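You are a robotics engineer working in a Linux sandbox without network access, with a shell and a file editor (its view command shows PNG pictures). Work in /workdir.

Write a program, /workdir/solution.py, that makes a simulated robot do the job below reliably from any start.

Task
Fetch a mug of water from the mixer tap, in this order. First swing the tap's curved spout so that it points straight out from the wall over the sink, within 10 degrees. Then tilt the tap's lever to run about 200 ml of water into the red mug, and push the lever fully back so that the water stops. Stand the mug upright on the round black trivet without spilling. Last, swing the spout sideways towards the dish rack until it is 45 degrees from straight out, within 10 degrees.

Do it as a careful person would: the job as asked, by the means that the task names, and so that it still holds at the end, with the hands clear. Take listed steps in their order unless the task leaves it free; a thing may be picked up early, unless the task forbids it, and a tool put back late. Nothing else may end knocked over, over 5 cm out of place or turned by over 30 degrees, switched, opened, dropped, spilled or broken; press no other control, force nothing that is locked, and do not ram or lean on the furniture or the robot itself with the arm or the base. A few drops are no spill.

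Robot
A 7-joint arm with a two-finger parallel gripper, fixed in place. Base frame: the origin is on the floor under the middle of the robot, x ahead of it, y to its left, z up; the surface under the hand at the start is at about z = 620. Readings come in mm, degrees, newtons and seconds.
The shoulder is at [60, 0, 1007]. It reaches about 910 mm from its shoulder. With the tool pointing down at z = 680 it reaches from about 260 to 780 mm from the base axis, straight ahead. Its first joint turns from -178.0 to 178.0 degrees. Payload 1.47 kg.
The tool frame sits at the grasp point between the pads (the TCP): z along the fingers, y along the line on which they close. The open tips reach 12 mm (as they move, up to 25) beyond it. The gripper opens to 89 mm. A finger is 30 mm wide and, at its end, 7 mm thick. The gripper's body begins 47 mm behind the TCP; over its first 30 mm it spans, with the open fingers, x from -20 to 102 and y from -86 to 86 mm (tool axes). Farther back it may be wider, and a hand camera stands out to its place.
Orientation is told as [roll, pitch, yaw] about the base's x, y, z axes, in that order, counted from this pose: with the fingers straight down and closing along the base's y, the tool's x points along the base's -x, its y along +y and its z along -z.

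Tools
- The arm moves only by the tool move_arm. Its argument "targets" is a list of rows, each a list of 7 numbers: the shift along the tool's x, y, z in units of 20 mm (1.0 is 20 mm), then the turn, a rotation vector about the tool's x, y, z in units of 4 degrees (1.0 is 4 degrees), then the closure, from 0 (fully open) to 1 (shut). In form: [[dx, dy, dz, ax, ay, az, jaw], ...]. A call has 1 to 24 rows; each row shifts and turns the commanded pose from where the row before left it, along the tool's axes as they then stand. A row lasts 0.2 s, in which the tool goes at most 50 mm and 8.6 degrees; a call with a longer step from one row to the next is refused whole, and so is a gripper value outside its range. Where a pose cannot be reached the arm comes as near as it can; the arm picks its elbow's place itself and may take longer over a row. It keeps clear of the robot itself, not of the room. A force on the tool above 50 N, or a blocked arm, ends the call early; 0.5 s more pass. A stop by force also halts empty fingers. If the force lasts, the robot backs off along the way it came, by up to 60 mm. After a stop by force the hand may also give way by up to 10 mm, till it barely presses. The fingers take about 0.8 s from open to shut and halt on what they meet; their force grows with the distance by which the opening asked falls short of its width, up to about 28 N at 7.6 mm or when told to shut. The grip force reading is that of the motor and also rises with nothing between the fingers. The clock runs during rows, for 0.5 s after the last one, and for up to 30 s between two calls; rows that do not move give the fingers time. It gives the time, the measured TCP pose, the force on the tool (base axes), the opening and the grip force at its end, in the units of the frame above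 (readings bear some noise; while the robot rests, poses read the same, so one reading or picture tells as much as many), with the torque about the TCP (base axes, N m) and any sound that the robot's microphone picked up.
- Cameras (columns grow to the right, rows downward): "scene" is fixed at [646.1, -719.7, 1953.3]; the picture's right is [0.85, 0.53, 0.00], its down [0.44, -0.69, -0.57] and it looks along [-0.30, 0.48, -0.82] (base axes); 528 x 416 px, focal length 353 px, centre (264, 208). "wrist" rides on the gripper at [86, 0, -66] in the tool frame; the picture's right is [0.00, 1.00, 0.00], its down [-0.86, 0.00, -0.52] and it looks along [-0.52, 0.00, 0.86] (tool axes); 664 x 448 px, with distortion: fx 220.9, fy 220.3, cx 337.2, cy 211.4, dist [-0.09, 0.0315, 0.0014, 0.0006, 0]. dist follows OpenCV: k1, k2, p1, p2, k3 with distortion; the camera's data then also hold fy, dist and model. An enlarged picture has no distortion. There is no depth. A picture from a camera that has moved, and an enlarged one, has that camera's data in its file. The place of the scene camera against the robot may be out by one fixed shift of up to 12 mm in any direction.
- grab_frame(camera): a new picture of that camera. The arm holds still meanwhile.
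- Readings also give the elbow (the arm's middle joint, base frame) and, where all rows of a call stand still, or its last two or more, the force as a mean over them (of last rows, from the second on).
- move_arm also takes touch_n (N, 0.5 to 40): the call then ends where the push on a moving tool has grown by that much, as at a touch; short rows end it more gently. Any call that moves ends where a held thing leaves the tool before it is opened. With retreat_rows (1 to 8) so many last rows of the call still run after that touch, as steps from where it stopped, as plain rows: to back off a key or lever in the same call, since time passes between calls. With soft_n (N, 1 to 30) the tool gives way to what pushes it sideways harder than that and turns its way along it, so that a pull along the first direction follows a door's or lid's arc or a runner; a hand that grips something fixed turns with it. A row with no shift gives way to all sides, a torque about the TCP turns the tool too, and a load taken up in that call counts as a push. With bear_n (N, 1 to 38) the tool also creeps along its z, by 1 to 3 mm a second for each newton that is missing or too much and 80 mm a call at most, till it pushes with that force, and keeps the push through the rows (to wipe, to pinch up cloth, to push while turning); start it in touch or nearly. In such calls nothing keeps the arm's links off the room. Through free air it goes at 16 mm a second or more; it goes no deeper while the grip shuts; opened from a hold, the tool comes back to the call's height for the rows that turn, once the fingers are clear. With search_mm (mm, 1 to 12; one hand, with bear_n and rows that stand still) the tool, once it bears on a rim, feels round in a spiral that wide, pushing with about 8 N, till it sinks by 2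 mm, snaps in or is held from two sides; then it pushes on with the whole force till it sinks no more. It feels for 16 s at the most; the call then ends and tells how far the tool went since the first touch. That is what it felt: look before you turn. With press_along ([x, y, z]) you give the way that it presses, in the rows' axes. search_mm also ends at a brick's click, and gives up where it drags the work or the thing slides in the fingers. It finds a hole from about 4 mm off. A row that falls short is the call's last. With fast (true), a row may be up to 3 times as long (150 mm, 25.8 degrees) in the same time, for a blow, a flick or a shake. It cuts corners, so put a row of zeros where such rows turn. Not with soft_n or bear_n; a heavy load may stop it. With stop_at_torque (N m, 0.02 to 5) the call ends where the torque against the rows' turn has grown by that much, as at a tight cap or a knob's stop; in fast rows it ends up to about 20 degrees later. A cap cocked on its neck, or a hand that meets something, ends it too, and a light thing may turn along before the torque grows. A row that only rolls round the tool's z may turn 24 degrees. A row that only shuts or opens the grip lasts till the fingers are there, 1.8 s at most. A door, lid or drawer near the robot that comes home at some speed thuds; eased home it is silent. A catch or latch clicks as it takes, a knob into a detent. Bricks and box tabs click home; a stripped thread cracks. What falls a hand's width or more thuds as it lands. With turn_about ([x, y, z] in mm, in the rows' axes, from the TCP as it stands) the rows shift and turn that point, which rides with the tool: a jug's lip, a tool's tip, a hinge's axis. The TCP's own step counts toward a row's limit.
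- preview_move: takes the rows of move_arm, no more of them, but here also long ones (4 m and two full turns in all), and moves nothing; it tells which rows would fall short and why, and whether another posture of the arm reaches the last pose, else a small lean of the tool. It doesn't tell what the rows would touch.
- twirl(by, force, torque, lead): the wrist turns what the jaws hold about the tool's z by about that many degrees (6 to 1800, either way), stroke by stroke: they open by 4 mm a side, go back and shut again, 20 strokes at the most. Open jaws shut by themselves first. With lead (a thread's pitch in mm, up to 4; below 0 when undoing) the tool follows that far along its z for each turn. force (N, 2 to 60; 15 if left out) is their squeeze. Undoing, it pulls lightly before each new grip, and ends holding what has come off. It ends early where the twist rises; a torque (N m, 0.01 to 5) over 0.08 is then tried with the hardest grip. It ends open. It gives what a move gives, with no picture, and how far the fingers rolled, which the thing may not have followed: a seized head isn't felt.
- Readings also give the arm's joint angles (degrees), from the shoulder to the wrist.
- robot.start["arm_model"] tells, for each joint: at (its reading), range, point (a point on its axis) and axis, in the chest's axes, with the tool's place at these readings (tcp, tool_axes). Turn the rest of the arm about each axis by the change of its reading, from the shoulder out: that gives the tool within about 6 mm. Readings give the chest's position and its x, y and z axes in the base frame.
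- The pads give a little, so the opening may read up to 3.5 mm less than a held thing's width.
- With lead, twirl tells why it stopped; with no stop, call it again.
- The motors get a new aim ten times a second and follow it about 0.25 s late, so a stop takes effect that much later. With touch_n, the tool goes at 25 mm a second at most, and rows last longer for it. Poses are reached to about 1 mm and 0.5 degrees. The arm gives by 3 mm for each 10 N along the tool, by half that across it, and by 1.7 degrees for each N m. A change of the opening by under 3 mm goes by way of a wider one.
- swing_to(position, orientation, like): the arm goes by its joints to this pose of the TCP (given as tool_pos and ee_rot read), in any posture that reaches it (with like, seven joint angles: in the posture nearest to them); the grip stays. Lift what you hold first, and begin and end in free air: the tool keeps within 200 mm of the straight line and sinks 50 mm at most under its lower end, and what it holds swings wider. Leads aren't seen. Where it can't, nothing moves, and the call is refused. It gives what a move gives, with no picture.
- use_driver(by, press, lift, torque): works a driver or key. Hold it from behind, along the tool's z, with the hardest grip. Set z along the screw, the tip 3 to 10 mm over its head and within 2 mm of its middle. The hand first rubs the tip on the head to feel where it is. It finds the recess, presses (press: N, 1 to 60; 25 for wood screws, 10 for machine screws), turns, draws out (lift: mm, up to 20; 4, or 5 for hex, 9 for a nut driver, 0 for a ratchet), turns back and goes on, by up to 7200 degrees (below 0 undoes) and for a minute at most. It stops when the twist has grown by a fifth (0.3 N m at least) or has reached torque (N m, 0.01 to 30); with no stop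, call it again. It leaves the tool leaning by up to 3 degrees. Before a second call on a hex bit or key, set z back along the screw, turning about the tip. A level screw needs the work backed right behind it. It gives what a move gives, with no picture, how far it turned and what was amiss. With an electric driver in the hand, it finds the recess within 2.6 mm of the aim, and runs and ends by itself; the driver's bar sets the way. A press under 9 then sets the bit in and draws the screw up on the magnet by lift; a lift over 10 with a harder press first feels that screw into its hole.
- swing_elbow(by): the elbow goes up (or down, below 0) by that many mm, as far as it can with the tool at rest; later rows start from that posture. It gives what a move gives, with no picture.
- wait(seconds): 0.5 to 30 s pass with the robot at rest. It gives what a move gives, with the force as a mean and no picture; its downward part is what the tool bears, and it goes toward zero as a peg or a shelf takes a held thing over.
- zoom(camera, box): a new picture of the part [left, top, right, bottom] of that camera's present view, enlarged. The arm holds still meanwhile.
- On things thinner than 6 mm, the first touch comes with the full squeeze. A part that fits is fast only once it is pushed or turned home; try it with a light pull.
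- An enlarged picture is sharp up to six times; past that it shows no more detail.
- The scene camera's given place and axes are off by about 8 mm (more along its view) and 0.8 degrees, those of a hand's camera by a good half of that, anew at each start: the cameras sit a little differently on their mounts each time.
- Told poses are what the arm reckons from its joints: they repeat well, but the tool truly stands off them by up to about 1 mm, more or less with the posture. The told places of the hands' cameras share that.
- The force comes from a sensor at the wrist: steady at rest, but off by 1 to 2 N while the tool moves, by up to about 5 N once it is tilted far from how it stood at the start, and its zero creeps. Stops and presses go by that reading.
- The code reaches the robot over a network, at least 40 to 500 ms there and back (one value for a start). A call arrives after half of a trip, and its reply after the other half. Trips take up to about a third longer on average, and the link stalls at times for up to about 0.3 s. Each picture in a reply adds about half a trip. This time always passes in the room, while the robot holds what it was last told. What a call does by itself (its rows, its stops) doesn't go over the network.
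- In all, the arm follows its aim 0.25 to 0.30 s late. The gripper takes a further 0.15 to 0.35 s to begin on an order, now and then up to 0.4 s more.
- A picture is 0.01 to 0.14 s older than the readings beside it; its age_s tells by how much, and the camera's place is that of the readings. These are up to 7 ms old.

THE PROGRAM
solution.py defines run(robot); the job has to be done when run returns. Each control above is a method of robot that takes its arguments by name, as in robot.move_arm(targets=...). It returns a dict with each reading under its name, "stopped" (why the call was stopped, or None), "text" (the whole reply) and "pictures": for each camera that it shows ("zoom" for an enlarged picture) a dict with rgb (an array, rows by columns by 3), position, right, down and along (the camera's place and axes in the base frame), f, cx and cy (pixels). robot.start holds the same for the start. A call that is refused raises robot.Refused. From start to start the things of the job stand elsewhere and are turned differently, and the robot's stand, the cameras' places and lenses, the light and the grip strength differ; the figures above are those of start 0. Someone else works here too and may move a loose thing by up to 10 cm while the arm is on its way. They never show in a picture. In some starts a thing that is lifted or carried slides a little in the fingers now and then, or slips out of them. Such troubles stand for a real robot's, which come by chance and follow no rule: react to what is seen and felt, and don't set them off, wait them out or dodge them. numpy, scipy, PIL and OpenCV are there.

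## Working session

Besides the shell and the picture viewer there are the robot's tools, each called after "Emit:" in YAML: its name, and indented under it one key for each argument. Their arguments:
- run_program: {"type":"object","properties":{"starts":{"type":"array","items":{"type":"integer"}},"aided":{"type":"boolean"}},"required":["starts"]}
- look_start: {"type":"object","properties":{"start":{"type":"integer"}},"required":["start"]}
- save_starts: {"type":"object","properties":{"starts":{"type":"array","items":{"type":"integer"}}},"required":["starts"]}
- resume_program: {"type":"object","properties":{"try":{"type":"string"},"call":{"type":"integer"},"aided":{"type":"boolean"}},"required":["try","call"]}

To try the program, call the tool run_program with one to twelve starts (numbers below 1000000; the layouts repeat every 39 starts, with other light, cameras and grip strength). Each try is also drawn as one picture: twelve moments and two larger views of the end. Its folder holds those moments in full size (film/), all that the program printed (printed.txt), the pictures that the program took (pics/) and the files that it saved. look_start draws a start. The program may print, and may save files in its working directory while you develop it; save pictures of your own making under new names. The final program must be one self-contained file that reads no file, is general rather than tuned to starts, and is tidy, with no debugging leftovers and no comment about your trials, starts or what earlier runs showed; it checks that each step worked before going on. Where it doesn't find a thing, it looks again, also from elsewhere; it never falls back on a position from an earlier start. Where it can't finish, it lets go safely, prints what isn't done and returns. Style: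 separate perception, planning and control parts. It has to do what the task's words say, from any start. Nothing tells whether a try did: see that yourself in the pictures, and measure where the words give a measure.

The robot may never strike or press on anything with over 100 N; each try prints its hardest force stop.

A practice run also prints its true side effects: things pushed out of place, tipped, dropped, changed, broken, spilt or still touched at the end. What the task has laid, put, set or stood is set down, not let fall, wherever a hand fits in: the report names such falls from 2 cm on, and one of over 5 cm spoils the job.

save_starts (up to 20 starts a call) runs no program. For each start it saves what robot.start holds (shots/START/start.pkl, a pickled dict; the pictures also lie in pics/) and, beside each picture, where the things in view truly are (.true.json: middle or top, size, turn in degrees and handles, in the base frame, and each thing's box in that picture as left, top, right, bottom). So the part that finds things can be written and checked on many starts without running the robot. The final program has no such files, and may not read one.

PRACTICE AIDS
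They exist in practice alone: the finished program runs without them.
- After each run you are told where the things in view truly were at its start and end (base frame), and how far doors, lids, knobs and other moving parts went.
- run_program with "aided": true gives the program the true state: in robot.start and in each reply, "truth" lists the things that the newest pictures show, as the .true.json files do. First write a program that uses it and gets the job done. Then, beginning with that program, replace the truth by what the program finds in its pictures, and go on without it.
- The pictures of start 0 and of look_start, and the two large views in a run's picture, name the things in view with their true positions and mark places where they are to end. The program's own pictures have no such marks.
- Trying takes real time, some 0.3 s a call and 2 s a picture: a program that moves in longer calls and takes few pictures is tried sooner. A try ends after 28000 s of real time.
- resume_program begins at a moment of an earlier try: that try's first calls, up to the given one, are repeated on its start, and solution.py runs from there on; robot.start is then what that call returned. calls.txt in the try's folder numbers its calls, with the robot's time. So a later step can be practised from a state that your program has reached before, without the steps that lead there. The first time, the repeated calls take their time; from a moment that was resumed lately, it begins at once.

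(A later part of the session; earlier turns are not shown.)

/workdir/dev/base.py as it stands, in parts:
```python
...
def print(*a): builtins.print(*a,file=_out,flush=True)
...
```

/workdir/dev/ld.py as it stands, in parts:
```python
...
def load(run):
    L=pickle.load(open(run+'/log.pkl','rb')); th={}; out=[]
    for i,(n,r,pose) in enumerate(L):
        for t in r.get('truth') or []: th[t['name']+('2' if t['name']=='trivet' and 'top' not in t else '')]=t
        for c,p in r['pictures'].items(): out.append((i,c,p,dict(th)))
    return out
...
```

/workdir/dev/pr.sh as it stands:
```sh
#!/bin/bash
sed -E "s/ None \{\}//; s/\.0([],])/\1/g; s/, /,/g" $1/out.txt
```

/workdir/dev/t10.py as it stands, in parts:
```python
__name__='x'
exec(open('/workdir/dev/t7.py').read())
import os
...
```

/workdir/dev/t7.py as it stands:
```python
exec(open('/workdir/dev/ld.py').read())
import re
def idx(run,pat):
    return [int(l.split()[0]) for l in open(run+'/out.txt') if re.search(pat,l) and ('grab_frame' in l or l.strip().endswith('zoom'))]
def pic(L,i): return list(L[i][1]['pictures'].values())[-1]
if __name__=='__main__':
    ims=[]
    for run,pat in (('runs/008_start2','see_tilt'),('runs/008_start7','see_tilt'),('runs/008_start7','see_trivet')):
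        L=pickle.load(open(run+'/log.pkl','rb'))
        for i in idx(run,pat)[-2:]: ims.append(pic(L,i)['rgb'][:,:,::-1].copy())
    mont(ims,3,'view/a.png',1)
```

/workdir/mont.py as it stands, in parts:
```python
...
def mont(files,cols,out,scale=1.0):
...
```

```bash
cd /workdir && dev/pr.sh runs/016_start17 | sed -n '/^7[0-9] .*hover/,$p' | sed -E 's/ q \[[^]]*\]//' | grep -v settle | cut -c1-140 | head -42; python3 - <<'E'
__name__='x'
exec(open('/workdir/dev/t7.py').read())
run='runs/016_start17'
L=pickle.load(open(run+'/log.pkl','rb'))
I=[i for i in idx(run,'.') if i>70]; print(I)
ims=[]
for i in I[1:4]+I[-3:]:
    im=pic(L,i)['rgb'][:,:,::-1].copy(); cv2.putText(im,str(i),(5,25),0,.8,(0,255,0),2); ims.append(im)
mont(ims,3,'view/a.png',0.7)
E
```

```text
75 hover_over_mug/go/follow 10 143.9 [505.4,174.4,785.3] F [0.3,0,0.4] w 88.9
77 fill_mug/check_or_pour/hover_over_mug/close_up zoom
   # rim [504.9 174.5 714.9] 1.00
   # mug 1.00 44.00 0.91
78 check_or_pour/look_for/see_water/close_up zoom
   # rim [504.9 174.5 715. ] 1.00
   # water 35.00 1.86 0.84
79 t/_shove/_shove/hover_over_mug/close_up zoom
   # rim [504.9 174.5 714.9] 1.00
   # mug 1.00 44.00 0.90
80 _shove/pick_up_mug/follow 3 148.5 [505.2,175.3,738] F [0.3,0.8,0.3] w 88.9
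82 _shove/pick_up_mug/feel_to 5 152.7 [505.4,173.7,689.3] F [0,0,0.2] w 88.9
83 _shove/pick_up_mug/grip 3 155.3 [505.2,173.7,689.4] F [0.14,0.06,0.29] w 77.2
84 _shove/pick_up_mug/follow 6 157.4 [505.4,174.6,745.7] F [0.1,0,0.1] w 78.1
86 _shove/clear_lost_mug/grip 3 160.9 [504.7,174.4,743.8] F [0.44,0.13,-0.49] w 22.0
87 _shove/clear_lost_mug/follow 3 162.3 [503.9,174.8,785.1] F [0.2,0.3,-0.3] w 22.0
88 _shove/clear_lost_mug/grip 3 165.0 [504.3,174.8,785.1] F [0.24,0.18,-0.23] w 88.9
90 clear_lost_mug/search_mug/look_for/glance/wide grab_frame
   # glance 0.67 [578.  178.5 714.8]
91 hover_over_mug/go/follow 2 168.2 [551.5,178.4,785.2] F [0.4,-0.2,-0.4] w 88.9
93 t/_shove/_shove/hover_over_mug/close_up zoom
   # rim [569.4 182.7 720.9] 0.42
   # no mug 0.87
94 hover_over_mug/search_mug/look_for/glance/wide grab_frame
   # glance 0.79 [572.6 181.2 714.8]
95 t/_shove/_shove/hover_over_mug/close_up zoom
   # rim [569.4 182.7 721. ] 0.42
   # no mug 0.88
96 hover_over_mug/search_mug/look_for/glance/wide grab_frame
   # glance 0.76 [575.9 181.2 714.8]
97 t/_shove/_shove/hover_over_mug/close_up zoom
   # rim [569.6 182.6 720.1] 0.40
   # no mug 0.87
98 hover_over_mug/search_mug/look_for/glance/wide grab_frame
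   # glance 0.76 [576.1 181.3 714.8]
99 t/_shove/_shove/hover_over_mug/close_up zoom
   # rim [569.7 182.5 719.9] 0.40
   # no mug 0.87
100 hover_over_mug/search_mug/look_for/glance/wide grab_frame
   # glance 0.76 [576.  181.2 714.8]
101 t/_shove/_shove/hover_over_mug/close_up zoom
   # rim [569.5 182.6 720.4] 0.42
[73, 77, 78, 79, 90, 93, 94, 95, 96, 97, 98, 99, 100, 101, 102, 103, 104]
```

View /workdir/view/a.png

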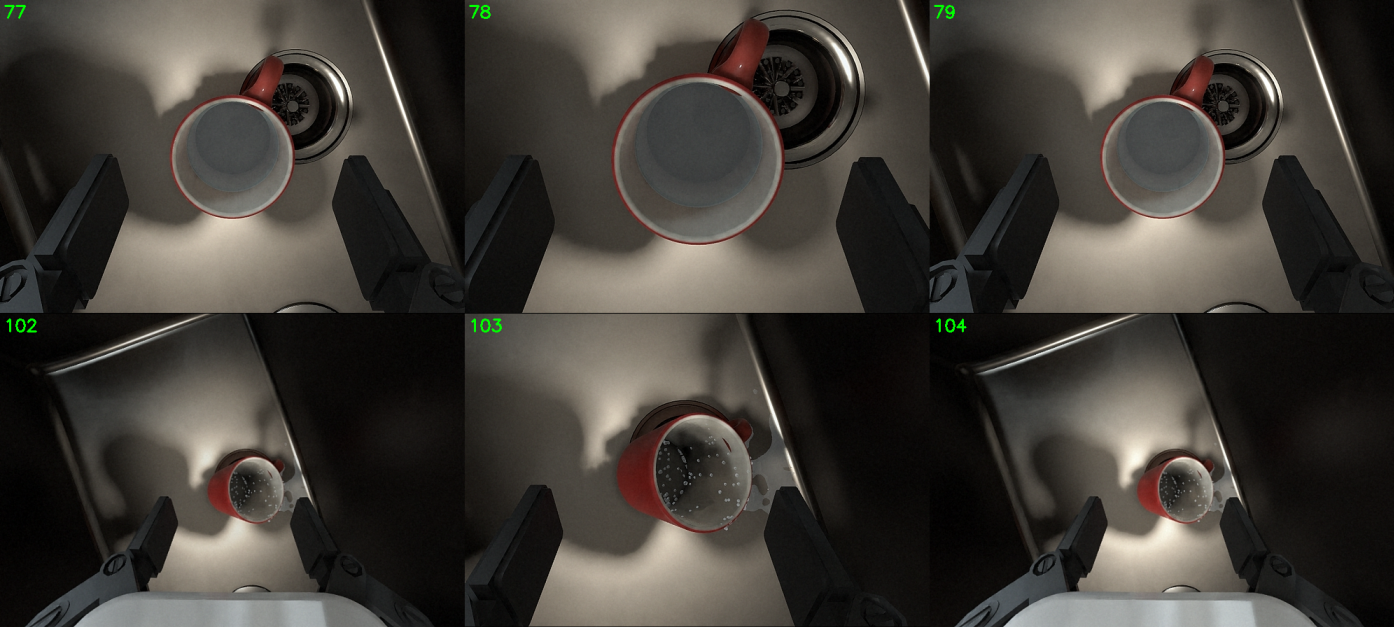

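```bash
cd /workdir && wc -l src/*.py && cat src/00_head.py && cat src/40_control.py
```

```text
  146 src/00_head.py
  140 src/10_camera.py
  319 src/20_things.py
  192 src/30_plan.py
  501 src/40_control.py
 1298 total
"""Fetch a mug of water from the mixer tap and stand it on the trivet.

The arm swings the spout straight, stands the mug in the sink under the outlet, works the
lever, reads the water level, carries the mug to the trivet and swings the spout aside.
Lengths are in mm, angles in degrees, forces in N and places in the robot's base frame.
"""
import itertools
from contextlib import contextmanager
from dataclasses import dataclass

import cv2
import numpy as np
from scipy import ndimage
from scipy.optimize import least_squares
from scipy.spatial.transform import Rotation

# What the task asks for.
WANTED_ML = 200.0
PARKED_ANGLE = 45.0

# Shapes of the things. Their places are measured anew in every run.
SINK_OPENING = (399.0, 613.0)       # towards the wall, along the wall
SINK_DEPTH = 226.0
SLAB = 15.0                         # thickness of the worktop round the sink
TUBE_RADIUS = 11.5                  # the spout: a riser, an arc and a short nozzle
RISER_TOP = 248.0
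ARC_RADIUS = 105.0
ARC_SWEEP = 160.0
STREAM_REACH = 220.0                # from the riser to where the water falls
LEVER_HINGE = (45.0, 52.0)          # out from the riser, above the worktop
LEVER_GRIP = (54.0, 69.0)           # out from the hinge, above the hinge
LEVER_SLOPE = 47.0
LEVER_RADIUS = 8.6
LEVER_PLAY = 1.8                    # tilt at which the water starts
FLOW = 3.65                         # ml a second for each degree beyond that
MUG_RADIUS = 39.0
MUG_HEIGHT = 95.0
MUG_GLAZE_RADIUS = 38.0             # where the rim turns from white to red
MUG_BORE_RADIUS = 35.0
MUG_BORE_DEPTH = 88.0
TRIVET_RADIUS = 90.0
TRIVET_HEIGHT = 18.0

UP = np.array([0.0, 0.0, 1.0])


class Trouble(Exception):
    """A step did not work and cannot be made good."""


class Setback(Trouble):
    """A step did not work, but the hand is free again and may try once more."""


def unit(vectors):
    vectors = np.asarray(vectors, float)
    return vectors / np.linalg.norm(vectors, axis=-1, keepdims=True)


def heading(angle):
    """Level unit vectors that point this many degrees left of the base's x."""
    angle = np.radians(angle)
    return np.stack([np.cos(angle), np.sin(angle), np.zeros_like(angle)], -1)


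def bearing(vector):
    return float(np.degrees(np.arctan2(vector[1], vector[0])))


def wrap(angle):
    return (angle + 180.0) % 360.0 - 180.0


def blend(first, second, angle):
    """The first of two square unit vectors, turned towards the second."""
    angle = np.radians(angle)
    return np.multiply.outer(np.cos(angle), first) + np.multiply.outer(np.sin(angle), second)


def at_level(point, z):
    return np.array([point[0], point[1], z], float)


def level_gap(first, second):
    return float(np.linalg.norm((first - second)[:2]))


@dataclass
class Sink:
    centre: np.ndarray      # middle of the opening, on the worktop
    facing: float           # bearing of the way to the wall

    def place(self, inward, left, up=0.0):
        return (self.centre + np.multiply.outer(inward, heading(self.facing))
                + np.multiply.outer(left, heading(self.facing + 90)) + up * UP)

    def offsets(self, points):
        """How far points lie from the middle: towards the wall, and to the left."""
        return (points - self.centre) @ heading(self.facing + np.array([0.0, 90.0])).T

    def holds(self, points, margin=0.0):
        """Whether points lie within the opening, seen from above."""
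        return (np.abs(self.offsets(points)) < 0.5 * np.array(SINK_OPENING) - margin).all(-1)


@dataclass
class Tap:
    foot: np.ndarray        # where the riser meets the worktop
    facing: float

    def arc(self, swing, sweep):
        """Points and tangents of the spout's arc; swing is counted from straight out."""
        back = heading(self.facing + swing)
        middle = self.foot + RISER_TOP * UP - ARC_RADIUS * back
        return middle + ARC_RADIUS * blend(back, UP, sweep), blend(UP, -back, sweep)

    def stream(self, swing, z):
        return at_level(self.foot - STREAM_REACH * heading(self.facing + swing), z)

    @property
    def hinge(self):
        return self.foot - LEVER_HINGE[0] * heading(self.facing) + LEVER_HINGE[1] * UP

    def lever(self, tilt):
        """The grip point on the lever and the way its rod points."""
        out = -heading(self.facing)
        out, up = blend(out, -UP, tilt), blend(UP, out, tilt)
        return self.hinge + LEVER_GRIP[0] * out + LEVER_GRIP[1] * up, blend(out, up, LEVER_SLOPE)

    def tilt_of(self, point):
        """How far the lever is tilted when its grip point is here."""
        arm = point - self.hinge
        return float(np.degrees(np.arctan2(LEVER_GRIP[1], LEVER_GRIP[0])
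                                - np.arctan2(arm[2], -arm @ heading(self.facing))))


@dataclass
class Mug:
    rim: np.ndarray         # middle of the opening
    handle: float = None    # bearing of the handle, once it has been seen

    @property
    def foot(self):
        return self.rim - MUG_HEIGHT * UP


# ---------------------------------------------------------------- control

BRISK = (40.0, 8.0)     # paces, in mm and degrees a row
STEADY = (20.0, 5.0)
SLOW = (10.0, 2.5)
CREEP = (2.5, 1.0)
OPEN, HALF_OPEN, AJAR, SHUT = 0.0, 0.5, 0.75, 1.0
ELBOW_UP = [0.0, -35.0, 0.0, 105.0, 0.0, 85.0, 0.0]
FINGERS_DOWN = np.diag([-1.0, 1.0, -1.0])


class Refusal(Trouble):
    """The robot did not take a call, and nothing moved."""


class Slipped(Trouble):
    """The mug has left the fingers."""


class Arm:
    """Moves the tool through base-frame poses and keeps the newest reading."""

    def __init__(self, robot):
        self.robot = robot
        self.reading = robot.start
        self.closure = OPEN
        self.has_mug = False
        self.at_rest = False

    @property
    def pose(self):
        turn = Rotation.from_euler("xyz", self.reading["ee_rot"], degrees=True)
        return Pose(np.array(self.reading["tool_pos"], float), turn.as_matrix() @ FINGERS_DOWN)

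    def _call(self, control, **arguments):
        """Returns why the call was stopped, or None."""
        try:
            self.reading = control(**arguments)
        except self.robot.Refused as refusal:
            raise Refusal(f"the robot refused a move ({refusal})") from refusal
        self.at_rest = False
        stopped = self.reading["stopped"]
        if self.has_mug and (self.reading["gripper_width"] < 1.7 * MUG_RADIUS
                             or "left the tool" in (stopped or "")):
            self.has_mug = False
            raise Slipped("the mug slipped out of the fingers")
        return stopped

    def unfold(self, poses):
        """Go by the joints to the first of these poses that can be reached, with the elbow up."""
        for pose in poses:
            turn = Rotation.from_matrix(pose.axes @ FINGERS_DOWN).as_euler("xyz", degrees=True)
            try:
                stopped = self._call(self.robot.swing_to, position=pose.position.tolist(),
                                     orientation=turn.tolist(), like=ELBOW_UP)
            except Refusal:
                continue
            if not stopped:
                return
            break
        raise Trouble("the arm cannot swing out over the worktop")

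    def play(self, commanded, poses, **options):
        """One call with a row for each pose, counted from the pose that is commanded now."""
        steps = [before.step_to(after) for before, after in zip([commanded, *poses], poses)]
        rows = [[*(shift / 20).tolist(), *(turn / 4).tolist(), self.closure] for shift, turn in steps]
        return self._call(self.robot.move_arm, targets=rows, **options)

    def follow(self, poses, pace=BRISK):
        """Go through the poses; nothing is expected to be in the way."""
        while poses:
            poses = subdivided(self.pose, poses, pace)
            part, poses = poses[:MAX_ROWS], poses[MAX_ROWS:]
            stopped = self.play(self.pose, part)
            if stopped or not self.pose.is_near(part[-1], 15.0, 5.0):
                raise Trouble(f"the arm did not get to its aim ({stopped or 'it fell short'})")

    def feel_to(self, pose, force, pace=SLOW):
        """Go a short way from rest, but stop at a touch; tells whether the way was free."""
        self.settle()
        stopped = self.play(self.pose, subdivided(self.pose, [pose], pace), touch_n=force)
        if stopped and "blocked" in stopped:
            raise Trouble(f"the arm has met something ({stopped})")
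        return not stopped

    def grip(self, closure):
        """Move the fingers; returns their opening."""
        self.closure, self.has_mug = closure, False
        self.play(self.pose, [self.pose] * 3)
        return self.reading["gripper_width"]

    def settle(self):
        if not self.at_rest:
            self._call(self.robot.wait, seconds=0.6)
            self.at_rest = True

    def upward_force(self):
        self.settle()
        return self.reading["mean force"][2]


class HeldLever:
    """The lever in the fingers. At its stop, the commanded tilt differs from the felt one."""

    def __init__(self, arm, routes, tilt):
        self.arm, self.routes, self.commanded = arm, routes, tilt
        self.stop = self._tilt_to(-HOME_PUSH)

    def _tilt_to(self, goal, still_rows=0):
        """Returns the tilt that is felt at the end."""
        tilts = [self.commanded] * still_rows + list(np.linspace(self.commanded, goal, RAMP_ROWS + 1))
        start, *poses = map(self.routes.lever_grip, tilts)
        stopped = self.arm.play(start, poses)
        felt = self.routes.tap.tilt_of(self.arm.pose.position)
        self.commanded = felt if stopped else goal
        return felt

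    def pour(self, millilitres):
        began = self.arm.reading["t"]
        tilt = self._tilt_to(self.stop + pour_tilt(millilitres)) - self.stop
        rows = pour_rows(millilitres, tilt, self.arm.reading["t"] - began)
        DBG('lever', self.stop, pour_tilt(millilitres), tilt, rows, self.arm.reading["t"] - began)
        for still_rows in (rows, 0, 0):
            if self._tilt_to(self.stop - HOME_PUSH, still_rows) < self.stop + 0.5:
                return

    def ease_off(self):
        self._tilt_to(self.stop - 1.0)


class Camera:
    """The wrist camera. The pictures that it keeps also tell how it sits on its mount."""

    def __init__(self, robot, arm):
        self.robot, self.arm = robot, arm
        self.first_pose = arm.pose
        self.kept = [robot.start["pictures"]["wrist"]]
        self.gauge = MountGauge()
        self.gauge.add(self.kept[0])

    def kept_views(self):
        return [View(picture, self.gauge.mount) for picture in self.kept]

    def wide(self, keep=False):
        self.arm.settle()
        picture = self.robot.grab_frame(camera="wrist")["pictures"]["wrist"]
        if keep:
            self.kept.append(picture)
            self.gauge.add(picture)
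        return View(picture, self.gauge.mount)

    def close_up(self, point, radius):
        """An enlarged view of what lies within this radius of a point."""
        self.arm.settle()
        lens, pose = View(self.kept[0]), self.arm.pose
        point = self.first_pose.position + self.first_pose.axes @ ((point - pose.position) @ pose.axes)
        size = np.array(lens.grey.shape[::-1])
        half = min(radius * lens.focal[0] / np.linalg.norm(point - lens.origin), 0.4 * size[1])
        middle = np.clip(np.nan_to_num(lens.project(point)), half, size - half)
        box = [int(edge) for edge in (*(middle - half), *(middle + half))]
        return View(self.robot.zoom(camera="wrist", box=box)["pictures"]["zoom"], self.gauge.mount)


def persist(action, tries):
    """Repeat an action until it returns true; a setback uses up a try as well."""
    reason = "it did not work"
    for _ in range(tries):
        try:
            if action():
                return
        except Setback as setback:
            DBG('SETBACK', setback)
            reason = setback
    raise Trouble(f"{reason}, in {tries} tries")


class Job:
    """The steps of the task, and what has been seen of the kitchen so far."""

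    def __init__(self, robot):
        self.arm = Arm(robot)
        self.camera = Camera(robot, self.arm)
        self.shoulder = np.array(robot.start["chest position"], float) + [60.0, 0.0, 0.0]
        self.sink = self.tap = self.swing = self.routes = None
        self.mug = self.trivet = self.water = None

    def go(self, pose):
        passage = self.routes.passage(self.arm.pose.position, pose.position) if self.routes else []
        self.arm.follow([*passage, pose], STEADY if self.arm.has_mug else BRISK)

    def look_for(self, name, measure, elsewhere):
        """What measure finds from here or, failing that, from the other poses."""
        for pose in [None, *elsewhere]:
            if pose:
                self.go(pose)
            found = measure()
            if found is not None:
                return found
            DBG('NOT SEEN', name)
        raise Trouble(f"{name} cannot be seen")

    def steps_back(self):
        return [self.arm.pose.backed(15.0, aside) for aside in (15.0, -15.0)]

    # Finding the way about.

    def survey(self):
        """Find the sink, the tap and the side on which the dish rack stands."""
        overhead = [stooped(self.shoulder + [ahead, left, 295.0], 0.0)
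                    for ahead, left in ((360, 0), (360, -120), (360, 120), (380, -220))]
        self.arm.unfold(overhead)
        self.sink = self.look_for("the sink", self.see_sink, overhead[1:])
        first, second, *others = tap_lookouts(self.sink)
        self.arm.follow([first])
        self.camera.wide(keep=True)
        self.arm.follow([second])
        self.routes = self.look_for("the tap or the dish rack", self.see_tap, others)
        self.go(self.routes.spout_grip(self.swing).backed(STAND_OFF))
        self.routes = self.look_for("the tap", self.see_tap, self.steps_back())

    def see_sink(self):
        self.camera.wide(keep=True)
        return find_sink(self.camera.kept_views())

    def see_tap(self):
        self.camera.wide(keep=True)
        views = self.camera.kept_views()
        sink = refine_sink(views, self.sink) or find_sink(views)
        found = sink and find_tap(views, sink)
        side = found and find_rack_side(views, sink)
        if not side:
            return None
        self.sink, (self.tap, self.swing) = sink, found
        return Routes(sink, self.tap, side, self.shoulder)

    def find_mug_and_trivet(self):
        score, rim = max((spot_mug(view, self.sink) for view in self.camera.kept_views()),
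                         key=lambda spotted: spotted[0])
        place = rim if score > 0.5 else self.routes.on_strip(380.0)
        first, *others = self.routes.lookouts(place)
        self.arm.follow([self.routes.crossing, first])
        self.trivet = self.look_for(
            "the trivet",
            lambda: find_trivet(self.camera.wide(keep=True), self.sink, self.arm.pose.position, 420.0),
            others)
        self.search_mug(place)

    def search_mug(self, near):
        def glance():
            view = self.camera.wide()
            score, rim = spot_mug(view, self.sink)
            if score < 0.55:
                region = (rim, 120.0) if score > 0.1 else (self.routes.floor_under(view.origin), 200.0)
                score, rim = spot_mug(self.camera.close_up(*region), self.sink)
            DBG('glance', score, rim)
            # From beside the sink, a mug in it looks like a half-hidden one at its edge.
            if score > 0.45 and (rim[2] > self.sink.centre[2] or self.sink.holds(view.origin, -30.0)):
                return Mug(rim)
            return None

        self.mug = self.look_for("an upright red mug", glance, self.routes.lookouts(near))

    def hover_over_mug(self):
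        """Follow the mug until the open hand is right above it."""
        for _ in range(6):
            grip = self.routes.mug_grip(self.mug)
            if not self.arm.pose.is_near(self.routes.hover(grip), 5.0, 2.0):
                self.go(self.routes.hover(grip))
            seen = measure_mug(self.camera.close_up(self.mug.rim, 95.0), self.sink)
            if seen is None:
                self.search_mug(self.mug.rim)
                continue
            self.mug = seen
            if seen.handle is not None and grip.is_near(self.routes.mug_grip(seen), 15.0, 12.0):
                return
        raise Trouble("the mug and its handle cannot be made out")

    # Working the tap.

    @contextmanager
    def holding(self, name, grip, width):
        """Take hold of a part of the tap; afterwards let go and back away, whatever happened."""
        opening = self.arm.closure
        self.arm.follow([grip.backed(50.0)], STEADY)
        try:
            if not self.arm.feel_to(grip, 10.0) or abs(self.arm.grip(SHUT) - width) > 5:
                raise Setback(f"the fingers missed {name}")
            yield
        finally:
            self.arm.grip(opening)
            self.arm.follow([self.arm.pose.backed(STAND_OFF)], STEADY)

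    def swing_spout(self, goal):
        def check_or_swing():
            self.swing = self.look_for("the spout", lambda: measure_swing([self.camera.wide()], self.tap),
                                       self.steps_back())
            if abs(self.swing - goal) < 3:
                return True
            swings = np.linspace(self.swing, goal, 2 + int(abs(goal - self.swing) / 2.4))
            first, *arc = map(self.routes.spout_grip, swings)
            with self.holding("the spout", first, 2 * TUBE_RADIUS):
                self.arm.follow(arc, SLOW)
            return False

        persist(check_or_swing, 4)

    def work_lever(self, tilt, millilitres):
        """Grip the lever where it stands, run this much water and leave it pushed home."""
        grip = self.routes.lever_grip(tilt)
        with self.holding("the lever", grip, 2 * LEVER_RADIUS):
            lever = HeldLever(self.arm, self.routes, tilt)
            if millilitres:
                lever.pour(millilitres)
            lever.ease_off()

    def run_water(self, millilitres):
        def see_tilt():
            return self.look_for("the lever", lambda: measure_tilt(self.camera.wide(), self.tap),
                                 self.steps_back())

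        def check_or_shut():
            tilt = see_tilt() - shut
            if tilt > 1.0:
                self.work_lever(tilt, 0.0)
            return tilt <= 1.0

        self.go(self.routes.gate)
        self.arm.closure = HALF_OPEN
        self.go(self.routes.lever_grip(0.0).backed(STAND_OFF))
        shut = see_tilt()
        try:
            if mug_has_moved(self.camera.wide(), self.mug.rim):
                raise Setback("the mug does not stay under the outlet")
            self.work_lever(0.0, millilitres)
        finally:
            persist(check_or_shut, 3)
            self.go(self.routes.gate)
            self.arm.closure = OPEN

    # Handling the mug.

    def see_slide(self):
        """How far the mug has slid in the fingers, or None if its rim cannot be made out."""
        expected = self.arm.pose.position + GRIP_DEPTH * UP
        rim = measure_held_rim(self.camera.wide(), expected)
        DBG('slid', None if rim is None else rim - expected)
        return None if rim is None else rim - expected

    def pick_up_mug(self):
        grip = self.routes.mug_grip(self.mug)
        self.arm.follow([grip.moved(OVER_RIM * UP)], STEADY)
        way_is_free = self.arm.feel_to(grip, 8.0)
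        if not way_is_free:
            self.routes.blocked_grips.append(grip)
        if not way_is_free or abs(self.arm.grip(SHUT) - 2 * MUG_RADIUS) > 5:
            self.let_go_of_mug()
            raise Setback("the fingers missed the mug")
        self.arm.has_mug = True
        self.arm.follow([grip.moved(LIFT * UP)], SLOW)
        slide = self.see_slide()
        if slide is None or np.linalg.norm(slide) > MOST_SLIDE:
            self.set_down_mug(self.mug.foot)
            raise Setback("the mug slid in the fingers")

    def set_down_mug(self, spot):
        """Lower the mug until the spot bears it, allowing for how it has slid, and let go."""
        slide = self.see_slide()
        rest = Pose(spot + (MUG_HEIGHT - GRIP_DEPTH) * UP, self.arm.pose.axes)
        above = rest.moved(LIFT * UP)
        if slide is not None:
            rest, above = rest.moved(-slide), rest.moved(25 * UP - slide)
        rise = max(above.position[2] - self.arm.pose.position[2], 0.0)
        self.arm.follow([self.arm.pose.moved(rise * UP), above], STEADY)
        hanging = self.arm.upward_force()
        for depth in (2.0, 5.0, 8.0, 14.0, 22.0):
            if not self.arm.feel_to(rest.moved(-depth * UP), 7.0, CREEP):
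                # The hand gives way after a touch, so it has to rest the mug again.
                self.arm.follow([self.arm.pose.moved(-2.5 * UP)], CREEP)
            if self.arm.upward_force() > hanging + 2.0:
                DBG('down', depth, self.arm.pose.position - rest.position, self.arm.reading['mean force'][2] - hanging)
                self.mug = Mug(spot + MUG_HEIGHT * UP)
                self.let_go_of_mug()
                return
        raise Trouble("nothing bears the mug where it should stand")

    def let_go_of_mug(self):
        self.arm.grip(OPEN)
        self.arm.follow([self.arm.pose.moved(OVER_RIM * UP), self.routes.hover(self.arm.pose)], STEADY)

    def clear_lost_mug(self):
        """Get above a mug that has slipped out; the fingers may be inside it or pinch its wall."""
        position = self.arm.pose.position
        clear = self.routes.carrying(self.routes.floor_under(position), HOVER).position
        self.arm.grip(AJAR)
        self.arm.follow([self.arm.pose.moved(max(clear[2] - position[2], HOVER - LIFT) * UP)], STEADY)
        self.arm.grip(OPEN)
        self.search_mug(position)

    def move_mug(self, arrival, find_spot):
        """Carry the mug to the arrival pose and stand it on the spot that is found from there."""
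        try:
            self.pick_up_mug()
            self.arm.follow([*self.routes.lane(self.mug.rim, arrival.position), arrival], STEADY)
            self.set_down_mug(find_spot())
        except Slipped as slip:
            self.clear_lost_mug()
            raise Setback(slip) from slip

    def stand_mug_under_outlet(self):
        spot = self.routes.floor_under(self.tap.stream(self.swing, 0.0))

        def check_or_move():
            self.hover_over_mug()
            if np.linalg.norm(self.mug.foot - spot) < 12:
                return True
            self.move_mug(self.routes.carrying(spot, LIFT), lambda: spot)
            return False

        persist(check_or_move, 7)

    def see_water(self):
        view = self.camera.close_up(self.mug.rim, 70.0)
        rim = fit_rim(view, self.mug.rim)
        return None if rim is None else measure_water(view, rim)

    def see_trivet(self, elsewhere):
        self.trivet = self.look_for(
            "the trivet", lambda: find_trivet(self.camera.wide(), self.sink, self.trivet, 132.0), elsewhere)
        return self.trivet

    # The task's steps.

    def straighten_spout(self):
        self.survey()
        self.swing_spout(0.0)

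    def fill_mug(self):
        def check_or_pour():
            self.hover_over_mug()
            self.water = self.look_for("the water level", self.see_water, self.steps_back())
            if self.water > 0.88 * WANTED_ML:
                return True
            self.stand_mug_under_outlet()
            self.run_water(WANTED_ML - self.water)
            return False

        self.find_mug_and_trivet()
        persist(check_or_pour, 5)
        if self.water > 1.2 * WANTED_ML:
            print("Not as asked: too much water ran into the mug.")

    def stand_mug_on_trivet(self):
        def is_on_trivet():
            miss = self.mug.foot - self.trivet
            DBG('miss', miss)
            return np.linalg.norm(miss[:2]) < 25 and abs(miss[2]) < 8

        def check_or_move():
            self.hover_over_mug()
            if is_on_trivet():
                self.go(self.routes.lookout(self.trivet))
                self.see_trivet(self.steps_back())
                if is_on_trivet():
                    return True
                self.hover_over_mug()
            arrival, *others = self.routes.before_trivet(self.trivet)
            self.move_mug(arrival, lambda: self.see_trivet(others))
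            return False

        persist(check_or_move, 7)

    def park_spout(self):
        self.arm.follow([self.routes.crossing, self.routes.spout_grip(self.swing).backed(STAND_OFF)])
        self.swing_spout(-self.routes.side * PARKED_ANGLE)
        self.arm.follow([self.arm.pose.backed(90.0)])

    def give_up(self):
        """Stand a mug that is still in the hand back where it was picked up."""
        if self.arm.has_mug:
            raised, back = self.arm.pose.moved(25 * UP), self.routes.carrying(self.mug.foot, LIFT)
            self.arm.follow([raised, *self.routes.lane(raised.position, back.position), back], STEADY)
            self.set_down_mug(self.mug.foot)


def run(robot):
    job = Job(robot)
    steps = [("swing the spout straight out", job.straighten_spout),
             ("run about 200 ml into the mug and shut the tap", job.fill_mug),
             ("stand the mug on the trivet", job.stand_mug_on_trivet),
             ("swing the spout towards the dish rack", job.park_spout)]
    try:
        while steps:
            steps[0][1]()
            steps.pop(0)
        print(f"Done: about {job.water:.0f} ml in the mug, spout {abs(job.swing):.0f} degrees towards the rack.")
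    except Trouble as trouble:
        print(f"Stopped because {trouble}. Not done: {'; '.join(name for name, _ in steps)}.")
        try:
            job.give_up()
        except Trouble as further:
            print(f"The mug could not be set down: {further}.")
```

```bash
cd /workdir && cat src/30_plan.py && cat dev/build.sh dev/tail.py dev/fault.py dev/key.sh dev/big.sh dev/pr.sh dev/show.py dev/ed.py
```

```text
# ---------------------------------------------------------------- planning

GRIP_DEPTH = 26.0       # the pads hold the mug this far below its rim
OVER_RIM = 50.0         # the open fingers clear the rim this far above their grip
HOVER = 96.0            # the hand looks into the mug from this far above its grip
LIFT = 55.0             # the mug travels so high that the fingertips cannot drag it if it slides
MOST_SLIDE = 18.0       # a mug that slides farther than this on lifting is gripped anew
STAND_OFF = 110.0       # the hand looks at the spout and the lever from this far back
HOME_PUSH = 3.0         # the lever is pushed this far past its stop
RAMP_ROWS = 3           # rows in which the lever opens or shuts
ROW_TIME = 0.2
MAX_ROWS = 24
HAND_HULL = np.array([*itertools.product((-20, 20), (-86, 86), (-60,)),             # knuckles
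                      *itertools.product((102,), (-45, 45), (-60,)),                # camera
                      *itertools.product((-50, 50), (-50, 50), (-110, -160, -210))], float)


@dataclass
class Pose:
    position: np.ndarray
    axes: np.ndarray        # the tool's x, y and z as columns

    def moved(self, shift):
        return Pose(self.position + shift, self.axes)

    def backed(self, distance, aside=0.0):
        return self.moved(self.axes @ [0.0, aside, -distance])

    def step_to(self, other):
        """The shift and the rotation vector that lead to the other pose, in this pose's axes."""
        return ((other.position - self.position) @ self.axes,
                Rotation.from_matrix(self.axes.T @ other.axes).as_rotvec(degrees=True))

    def stepped(self, shift, turn):
        return Pose(self.position + self.axes @ shift,
                    self.axes @ Rotation.from_rotvec(turn, degrees=True).as_matrix())

    def is_near(self, other, distance, angle):
        shift, turn = self.step_to(other)
        return np.linalg.norm(shift) < distance and np.linalg.norm(turn) < angle


def aimed(position, along, camera_side):
    z = unit(along)
    x = unit(camera_side - z * (camera_side @ z))
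    return Pose(np.asarray(position, float), np.column_stack([x, np.cross(z, x), z]))


def stooped(position, towards, dip=60.0):
    """The fingers point along a bearing and downwards, and close on a level line."""
    return aimed(position, blend(heading(towards), -UP, dip), UP)


def subdivided(start, poses, pace):
    """The way through these poses in steps of at most pace = (mm, degrees)."""
    steps = []
    for before, after in zip([start, *poses], poses):
        shift, turn = before.step_to(after)
        size = max(np.linalg.norm(shift) / pace[0], np.linalg.norm(turn) / pace[1])
        count = max(1, int(np.ceil(size - 1e-6)))
        steps += [before.stepped(shift * k / count, turn * k / count) for k in range(1, count + 1)]
    return steps


def tap_lookouts(sink):
    """Poses above the sink that show the tap from several sides."""
    return [stooped(sink.place(inward, left, 420.0), sink.facing + turn, dip)
            for inward, left, turn, dip in ((-40, -270, 40, 35), (-40, 120, -40, 40),
                                            (-90, -60, 5, 45), (-20, -200, 40, 45))]


def pour_tilt(millilitres):
    """The lever's tilt that runs this much in five seconds; small amounts take less."""
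    return LEVER_PLAY + max(millilitres / (5.0 * FLOW), 3.0)


def pour_rows(millilitres, tilt, call_time):
    """For how many rows to keep the lever at this tilt, if the call that opened it took so long."""
    flow = FLOW * max(tilt - LEVER_PLAY, 1.0)
    dry_time = RAMP_ROWS * ROW_TIME * (LEVER_PLAY + HOME_PUSH) / (max(tilt, 0.0) + HOME_PUSH)
    rows = round((millilitres / flow + dry_time - call_time) / ROW_TIME)
    return int(np.clip(rows, 0, MAX_ROWS - RAMP_ROWS))


class Routes:
    """Grips and free ways for the hand. side is +1 with the rack left of the sink, else -1.

    Near the tap the wrist keeps to the rack's side, clear of the straight spout.
    """

    def __init__(self, sink, tap, side, shoulder):
        self.sink, self.tap, self.side, self.shoulder = sink, tap, side, shoulder
        self.to_rack = heading(sink.facing + 90 * side)
        self.sink_bearing = sink.facing - 70 * side
        self.mouth = self._by_stream(40, 110, 30)
        self.gate = self._by_stream(20, 150, 200, dip=45.0)
        self.crossing = stooped(sink.place(-40, 310 * side, 400), sink.facing + 20 * side)
        self.blocked_grips = []

    def _by_stream(self, outward, aside, up, dip=60.0):
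        position = (self.tap.stream(0.0, self.sink.centre[2] + up)
                    - outward * heading(self.sink.facing) + aside * self.to_rack)
        return stooped(position, self.sink_bearing, dip)

    def _past_sink(self, point):
        return (point - self.sink.centre) @ self.to_rack - 0.5 * SINK_OPENING[1]

    def on_strip(self, past_sink):
        """A place on the strip of worktop that runs from the sink along the rack's front."""
        return self.sink.place(35 - 0.5 * SINK_OPENING[0], self.side * (0.5 * SINK_OPENING[1] + past_sink))

    def floor_under(self, point):
        return at_level(point, self.sink.centre[2] - SINK_DEPTH * self.sink.holds(point))

    def easy_bearing(self, point):
        """The bearing in which the hand best holds the mug at this place."""
        return np.interp(self._past_sink(point), [0, 220, 360],
                         [self.sink_bearing, self.sink.facing, bearing(point - self.shoulder)])

    def spout_grip(self, swing):
        return stooped(self.tap.arc(swing, 145.0)[0], self.tap.facing + swing, 42.0).backed(-3.0)

    def lever_grip(self, tilt):
        grip, rod = self.tap.lever(tilt)
        return aimed(grip, blend(-self.to_rack, -rod, 30.0), -rod)

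    def mug_grip(self, mug):
        """A grip across the rim, with the fingers off the handle and the hand off the sink's walls."""
        easy = self.easy_bearing(mug.rim)
        bearings = sorted(easy + np.arange(-70.0, 71.0, 2.0),
                          key=lambda way: abs(way - easy) + 0.5 * abs(way - self.sink.facing))
        leeways = (46.0,) if self.blocked_grips else (28.0, 46.0)
        for leeway, towards in itertools.product(leeways, bearings):
            grip = stooped(mug.rim - GRIP_DEPTH * UP, towards)
            askew = 0.0 if mug.handle is None else abs(wrap(2 * (towards - mug.handle))) / 2
            if askew < leeway and self._fits(grip):
                return grip
        raise Trouble("the hand has no room to grip the mug")

    def _fits(self, pose):
        if any(pose.is_near(blocked, 10.0, 17.0) for blocked in self.blocked_grips):
            return False
        points = pose.position + HAND_HULL @ pose.axes.T
        return self.sink.holds(points[points[:, 2] < self.sink.centre[2] + 10], 4.0).all()

    def hover(self, grip):
        """Where the open hand waits above a grip; it keeps out from under the tap's lever."""
        too_near = max(STREAM_REACH - 45.0 - level_gap(grip.position, self.tap.foot), 0.0)
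        return grip.moved(HOVER * UP - too_near * heading(self.sink.facing))

    def carrying(self, spot, height):
        """The pose that holds the mug this high above a spot."""
        return stooped(spot + (height + MUG_HEIGHT - GRIP_DEPTH) * UP, self.easy_bearing(spot))

    def before_trivet(self, top):
        """Poses from which the camera sees the trivet past the mug in the hand."""
        above = self.carrying(top, LIFT - TRIVET_HEIGHT)
        return [above.moved(-distance * self.to_rack) for distance in (140.0, 190.0, 245.0, 80.0)]

    def lookout(self, place):
        if self.sink.holds(place):
            return self.gate
        towards = self.easy_bearing(place)
        return stooped(at_level(place, self.sink.centre[2] + 395) - 120 * heading(towards), towards)

    def lookouts(self, near):
        """Poses that show this place and then the whole strip and the sink, the nearest first."""
        places = [near, self.sink.centre, *map(self.on_strip, (60.0, 330.0, 500.0))]
        return [self.lookout(place) for place in sorted(places, key=lambda p: level_gap(p, near))]

    def passage(self, start, end):
        """Poses that the empty hand passes between two places."""
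        start_low, end_low = (point[2] < self.sink.centre[2] for point in (start, end))
        if start_low == end_low:
            return []
        return [self.mouth, self.gate] if start_low else [self.gate, self.mouth]

    def lane(self, start, end):
        """Poses that the mug passes between two places: straight up or down beside the
        stream, and low along the strip in front of the rack."""
        if self._past_sink(start) > self._past_sink(end):
            return self.lane(end, start)[::-1]
        if self.sink.holds(end):
            return []
        poses = [self.carrying(self.on_strip(past), LIFT) for past in (0.0, 220.0)
                 if self._past_sink(start) < past < self._past_sink(end)]
        if self.sink.holds(start):
            height = LIFT + MUG_HEIGHT - GRIP_DEPTH
            poses = [self._by_stream(50, 100, height - depth) for depth in (SINK_DEPTH, 0)] + poses
        return poses


#!/bin/bash
cd /workdir
if [ "$1" = final ]; then cat src/*.py | grep -v "^ *DBG(" > solution.py; else cat src/*.py dev/tail.py > solution.py; fi
python -c "compile(open('solution.py').read(),'s','exec')" && wc -l solution.py


# ---- dev recorder
import pickle as _pk, traceback as _tb
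np.set_printoptions(precision=1, suppress=True, linewidth=170)
_out = open('out.txt', 'w'); _log = []
def DBG(*a):
    print('   #', *[('%.2f' % x if isinstance(x, (float, np.floating)) else {k: round(float(v), 2) for k, v in x.items()} if isinstance(x, dict) else x) for x in a], file=_out, flush=True)
class _Rec:
    def __init__(s, r): s._r = r; s.start = r.start; s.Refused = r.Refused; _log.append(('start', r.start, None))
    def __getattr__(s, n):
        def f(**k):
            try: r = getattr(s._r, n)(**k)
            except s.Refused as e: print('REFUSED', n, e, file=_out, flush=True); raise
            who = '/'.join(x.name for x in _tb.extract_stack()[-6:-1] if x.name not in ('_call', 'play', '<lambda>', 'persist', 'run', '__enter__', '__exit__'))
            _log.append((n, r, None))
            if 'tool_pos' in r: print(len(_log) - 1, who, len(k.get('targets', [])), r['t'], r['tool_pos'], 'F', r.get('mean force', r['wrist_force']), 'w', r['gripper_width'], 'q', [round(v) for v in r['joint angles']], r['stopped'] and 'STOP ' + r['stopped'][:70], {a: b for a, b in r.items() if a not in _STD and not a.startswith('stopped')}, file=_out, flush=True)
            else: print(len(_log) - 1, who, n, file=_out, flush=True)
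            return r
        return f
_STD = {'mean force', 'stopped', 'text', 't', 'tool_pos', 'ee_rot', 'wrist_force', 'wrist_torque', 'gripper_width', 'finger_force', 'joint angles', 'elbow', 'chest position', 'chest axes', 'truth', 'pictures', "joints allow a turn about the tool's z of", 'arm_model'}
_run = run
def run(robot):
    try: _run(_Rec(robot))
    finally: _pk.dump(_log, open('log.pkl', 'wb'))


# ---- dev fault injection: drop the mug in mid-carry
_play = Arm.play
_F = {}
def _faulty(self, commanded, poses, **o):
    names = [x.name for x in _tb.extract_stack()]
    if not _F:
        k = int(self.robot.start['pictures']['wrist']['rgb'].sum()) % 1000
        _F.update(zip(('carry', 'past'), FAULTS[k % len(FAULTS)])); print('FAULT', k, _F)
    if self.has_mug and names[-3] == 'move_mug' and _F['carry'] in names and 'done' not in _F:
        import gc
        routes = [x for x in gc.get_objects() if isinstance(x, Job)][0].routes
        hit = [i for i, p in enumerate(poses) if abs(routes._past_sink(p.position) - _F['past']) < 11]
        if hit:
            _F['done'] = 1; r = hit[0] + 1
            steps = [b.step_to(a) for b, a in zip([commanded, *poses], poses[:r])]
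            rows = [[*(s / 20).tolist(), *(t / 4).tolist(), 1.0 if i < r - 1 else 0.0] for i, (s, t) in enumerate(steps)]
            self.robot.move_arm(targets=rows)
            self.robot.wait(seconds=1)
            return self._call(self.robot.move_arm, targets=[[0, 0, 0, 0, 0, 0, 1.0]] * 2)
    return _play(self, commanded, poses, **o)
Arm.play = _faulty
#!/bin/bash
for r in "$@"; do echo -n "== ${r#runs/}: "; grep -E "# (down|moved|slid|tilt|water|glance|SETBACK|NOT|no mug)|STOP|REFUSED|leant|\{'[a-z]" $r/out.txt | grep -v "set_down_mug/feel_to.*changed by" | sed -E "s/^ +# //; s/ q \[[^]]*\]//; s/  +/ /g; s/\[ /[/g; s/stopped in //; s/the force on the tool //; s/^tilt [0-9.]+ \[([-0-9.]+).*/tilt \1/" | cut -c1-170 | tr '\n' ';'; echo; done
#!/bin/bash
for r in "$@"; do echo "== $r"; python3 - "$r" <<'E'
import sys,re
for l in open(sys.argv[1]+'/out.txt'):
    m=re.search(r'F \[(.*?)\]',l); l=re.sub(r' None \{\}|\.0(?=[],])','',l.rstrip()).replace(', ',',')
    if 'set_down_mug/feel_to' in l and 'changed' in l: continue
    if 'SETBACK' in l or 'NOT' in l or 'REFUSED' in l or 'STOP' in l or (m and max(abs(float(x)) for x in m.group(1).split(','))>7.5 and 'tilt_to' not in l): print(l[:165])
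E
done
#!/bin/bash
sed -E "s/ None \{\}//; s/\.0([],])/\1/g; s/, /,/g" $1/out.txt
import pickle,sys,cv2
sys.path.append('/workdir')
from mont import mont
L=pickle.load(open(sys.argv[1]+'/log.pkl','rb')); ims=[]
for i in map(int,sys.argv[3:]):
    im=list(L[i][1]['pictures'].values())[-1]['rgb'][:,:,::-1].copy(); cv2.putText(im,str(i),(5,25),0,.8,(0,255,0),2); ims.append(im)
mont(ims,min(3,len(ims)),'/workdir/view/a.png',float(sys.argv[2]))
def sub(f,a,b,n=1):
    s=open('/workdir/src/'+f).read(); assert s.count(a)>=1,(f,a); assert n==0 or s.count(a)==n,(s.count(a),a); open('/workdir/src/'+f,'w').write(s.replace(a,b))
def span(f,a,b,new):
    s=open('/workdir/src/'+f).read(); i=s.index(a); j=s.index(b,i+1); open('/workdir/src/'+f,'w').write(s[:i]+new+s[j:])
H,C,T,P,K='00_head.py','10_camera.py','20_things.py','30_plan.py','40_control.py'
```

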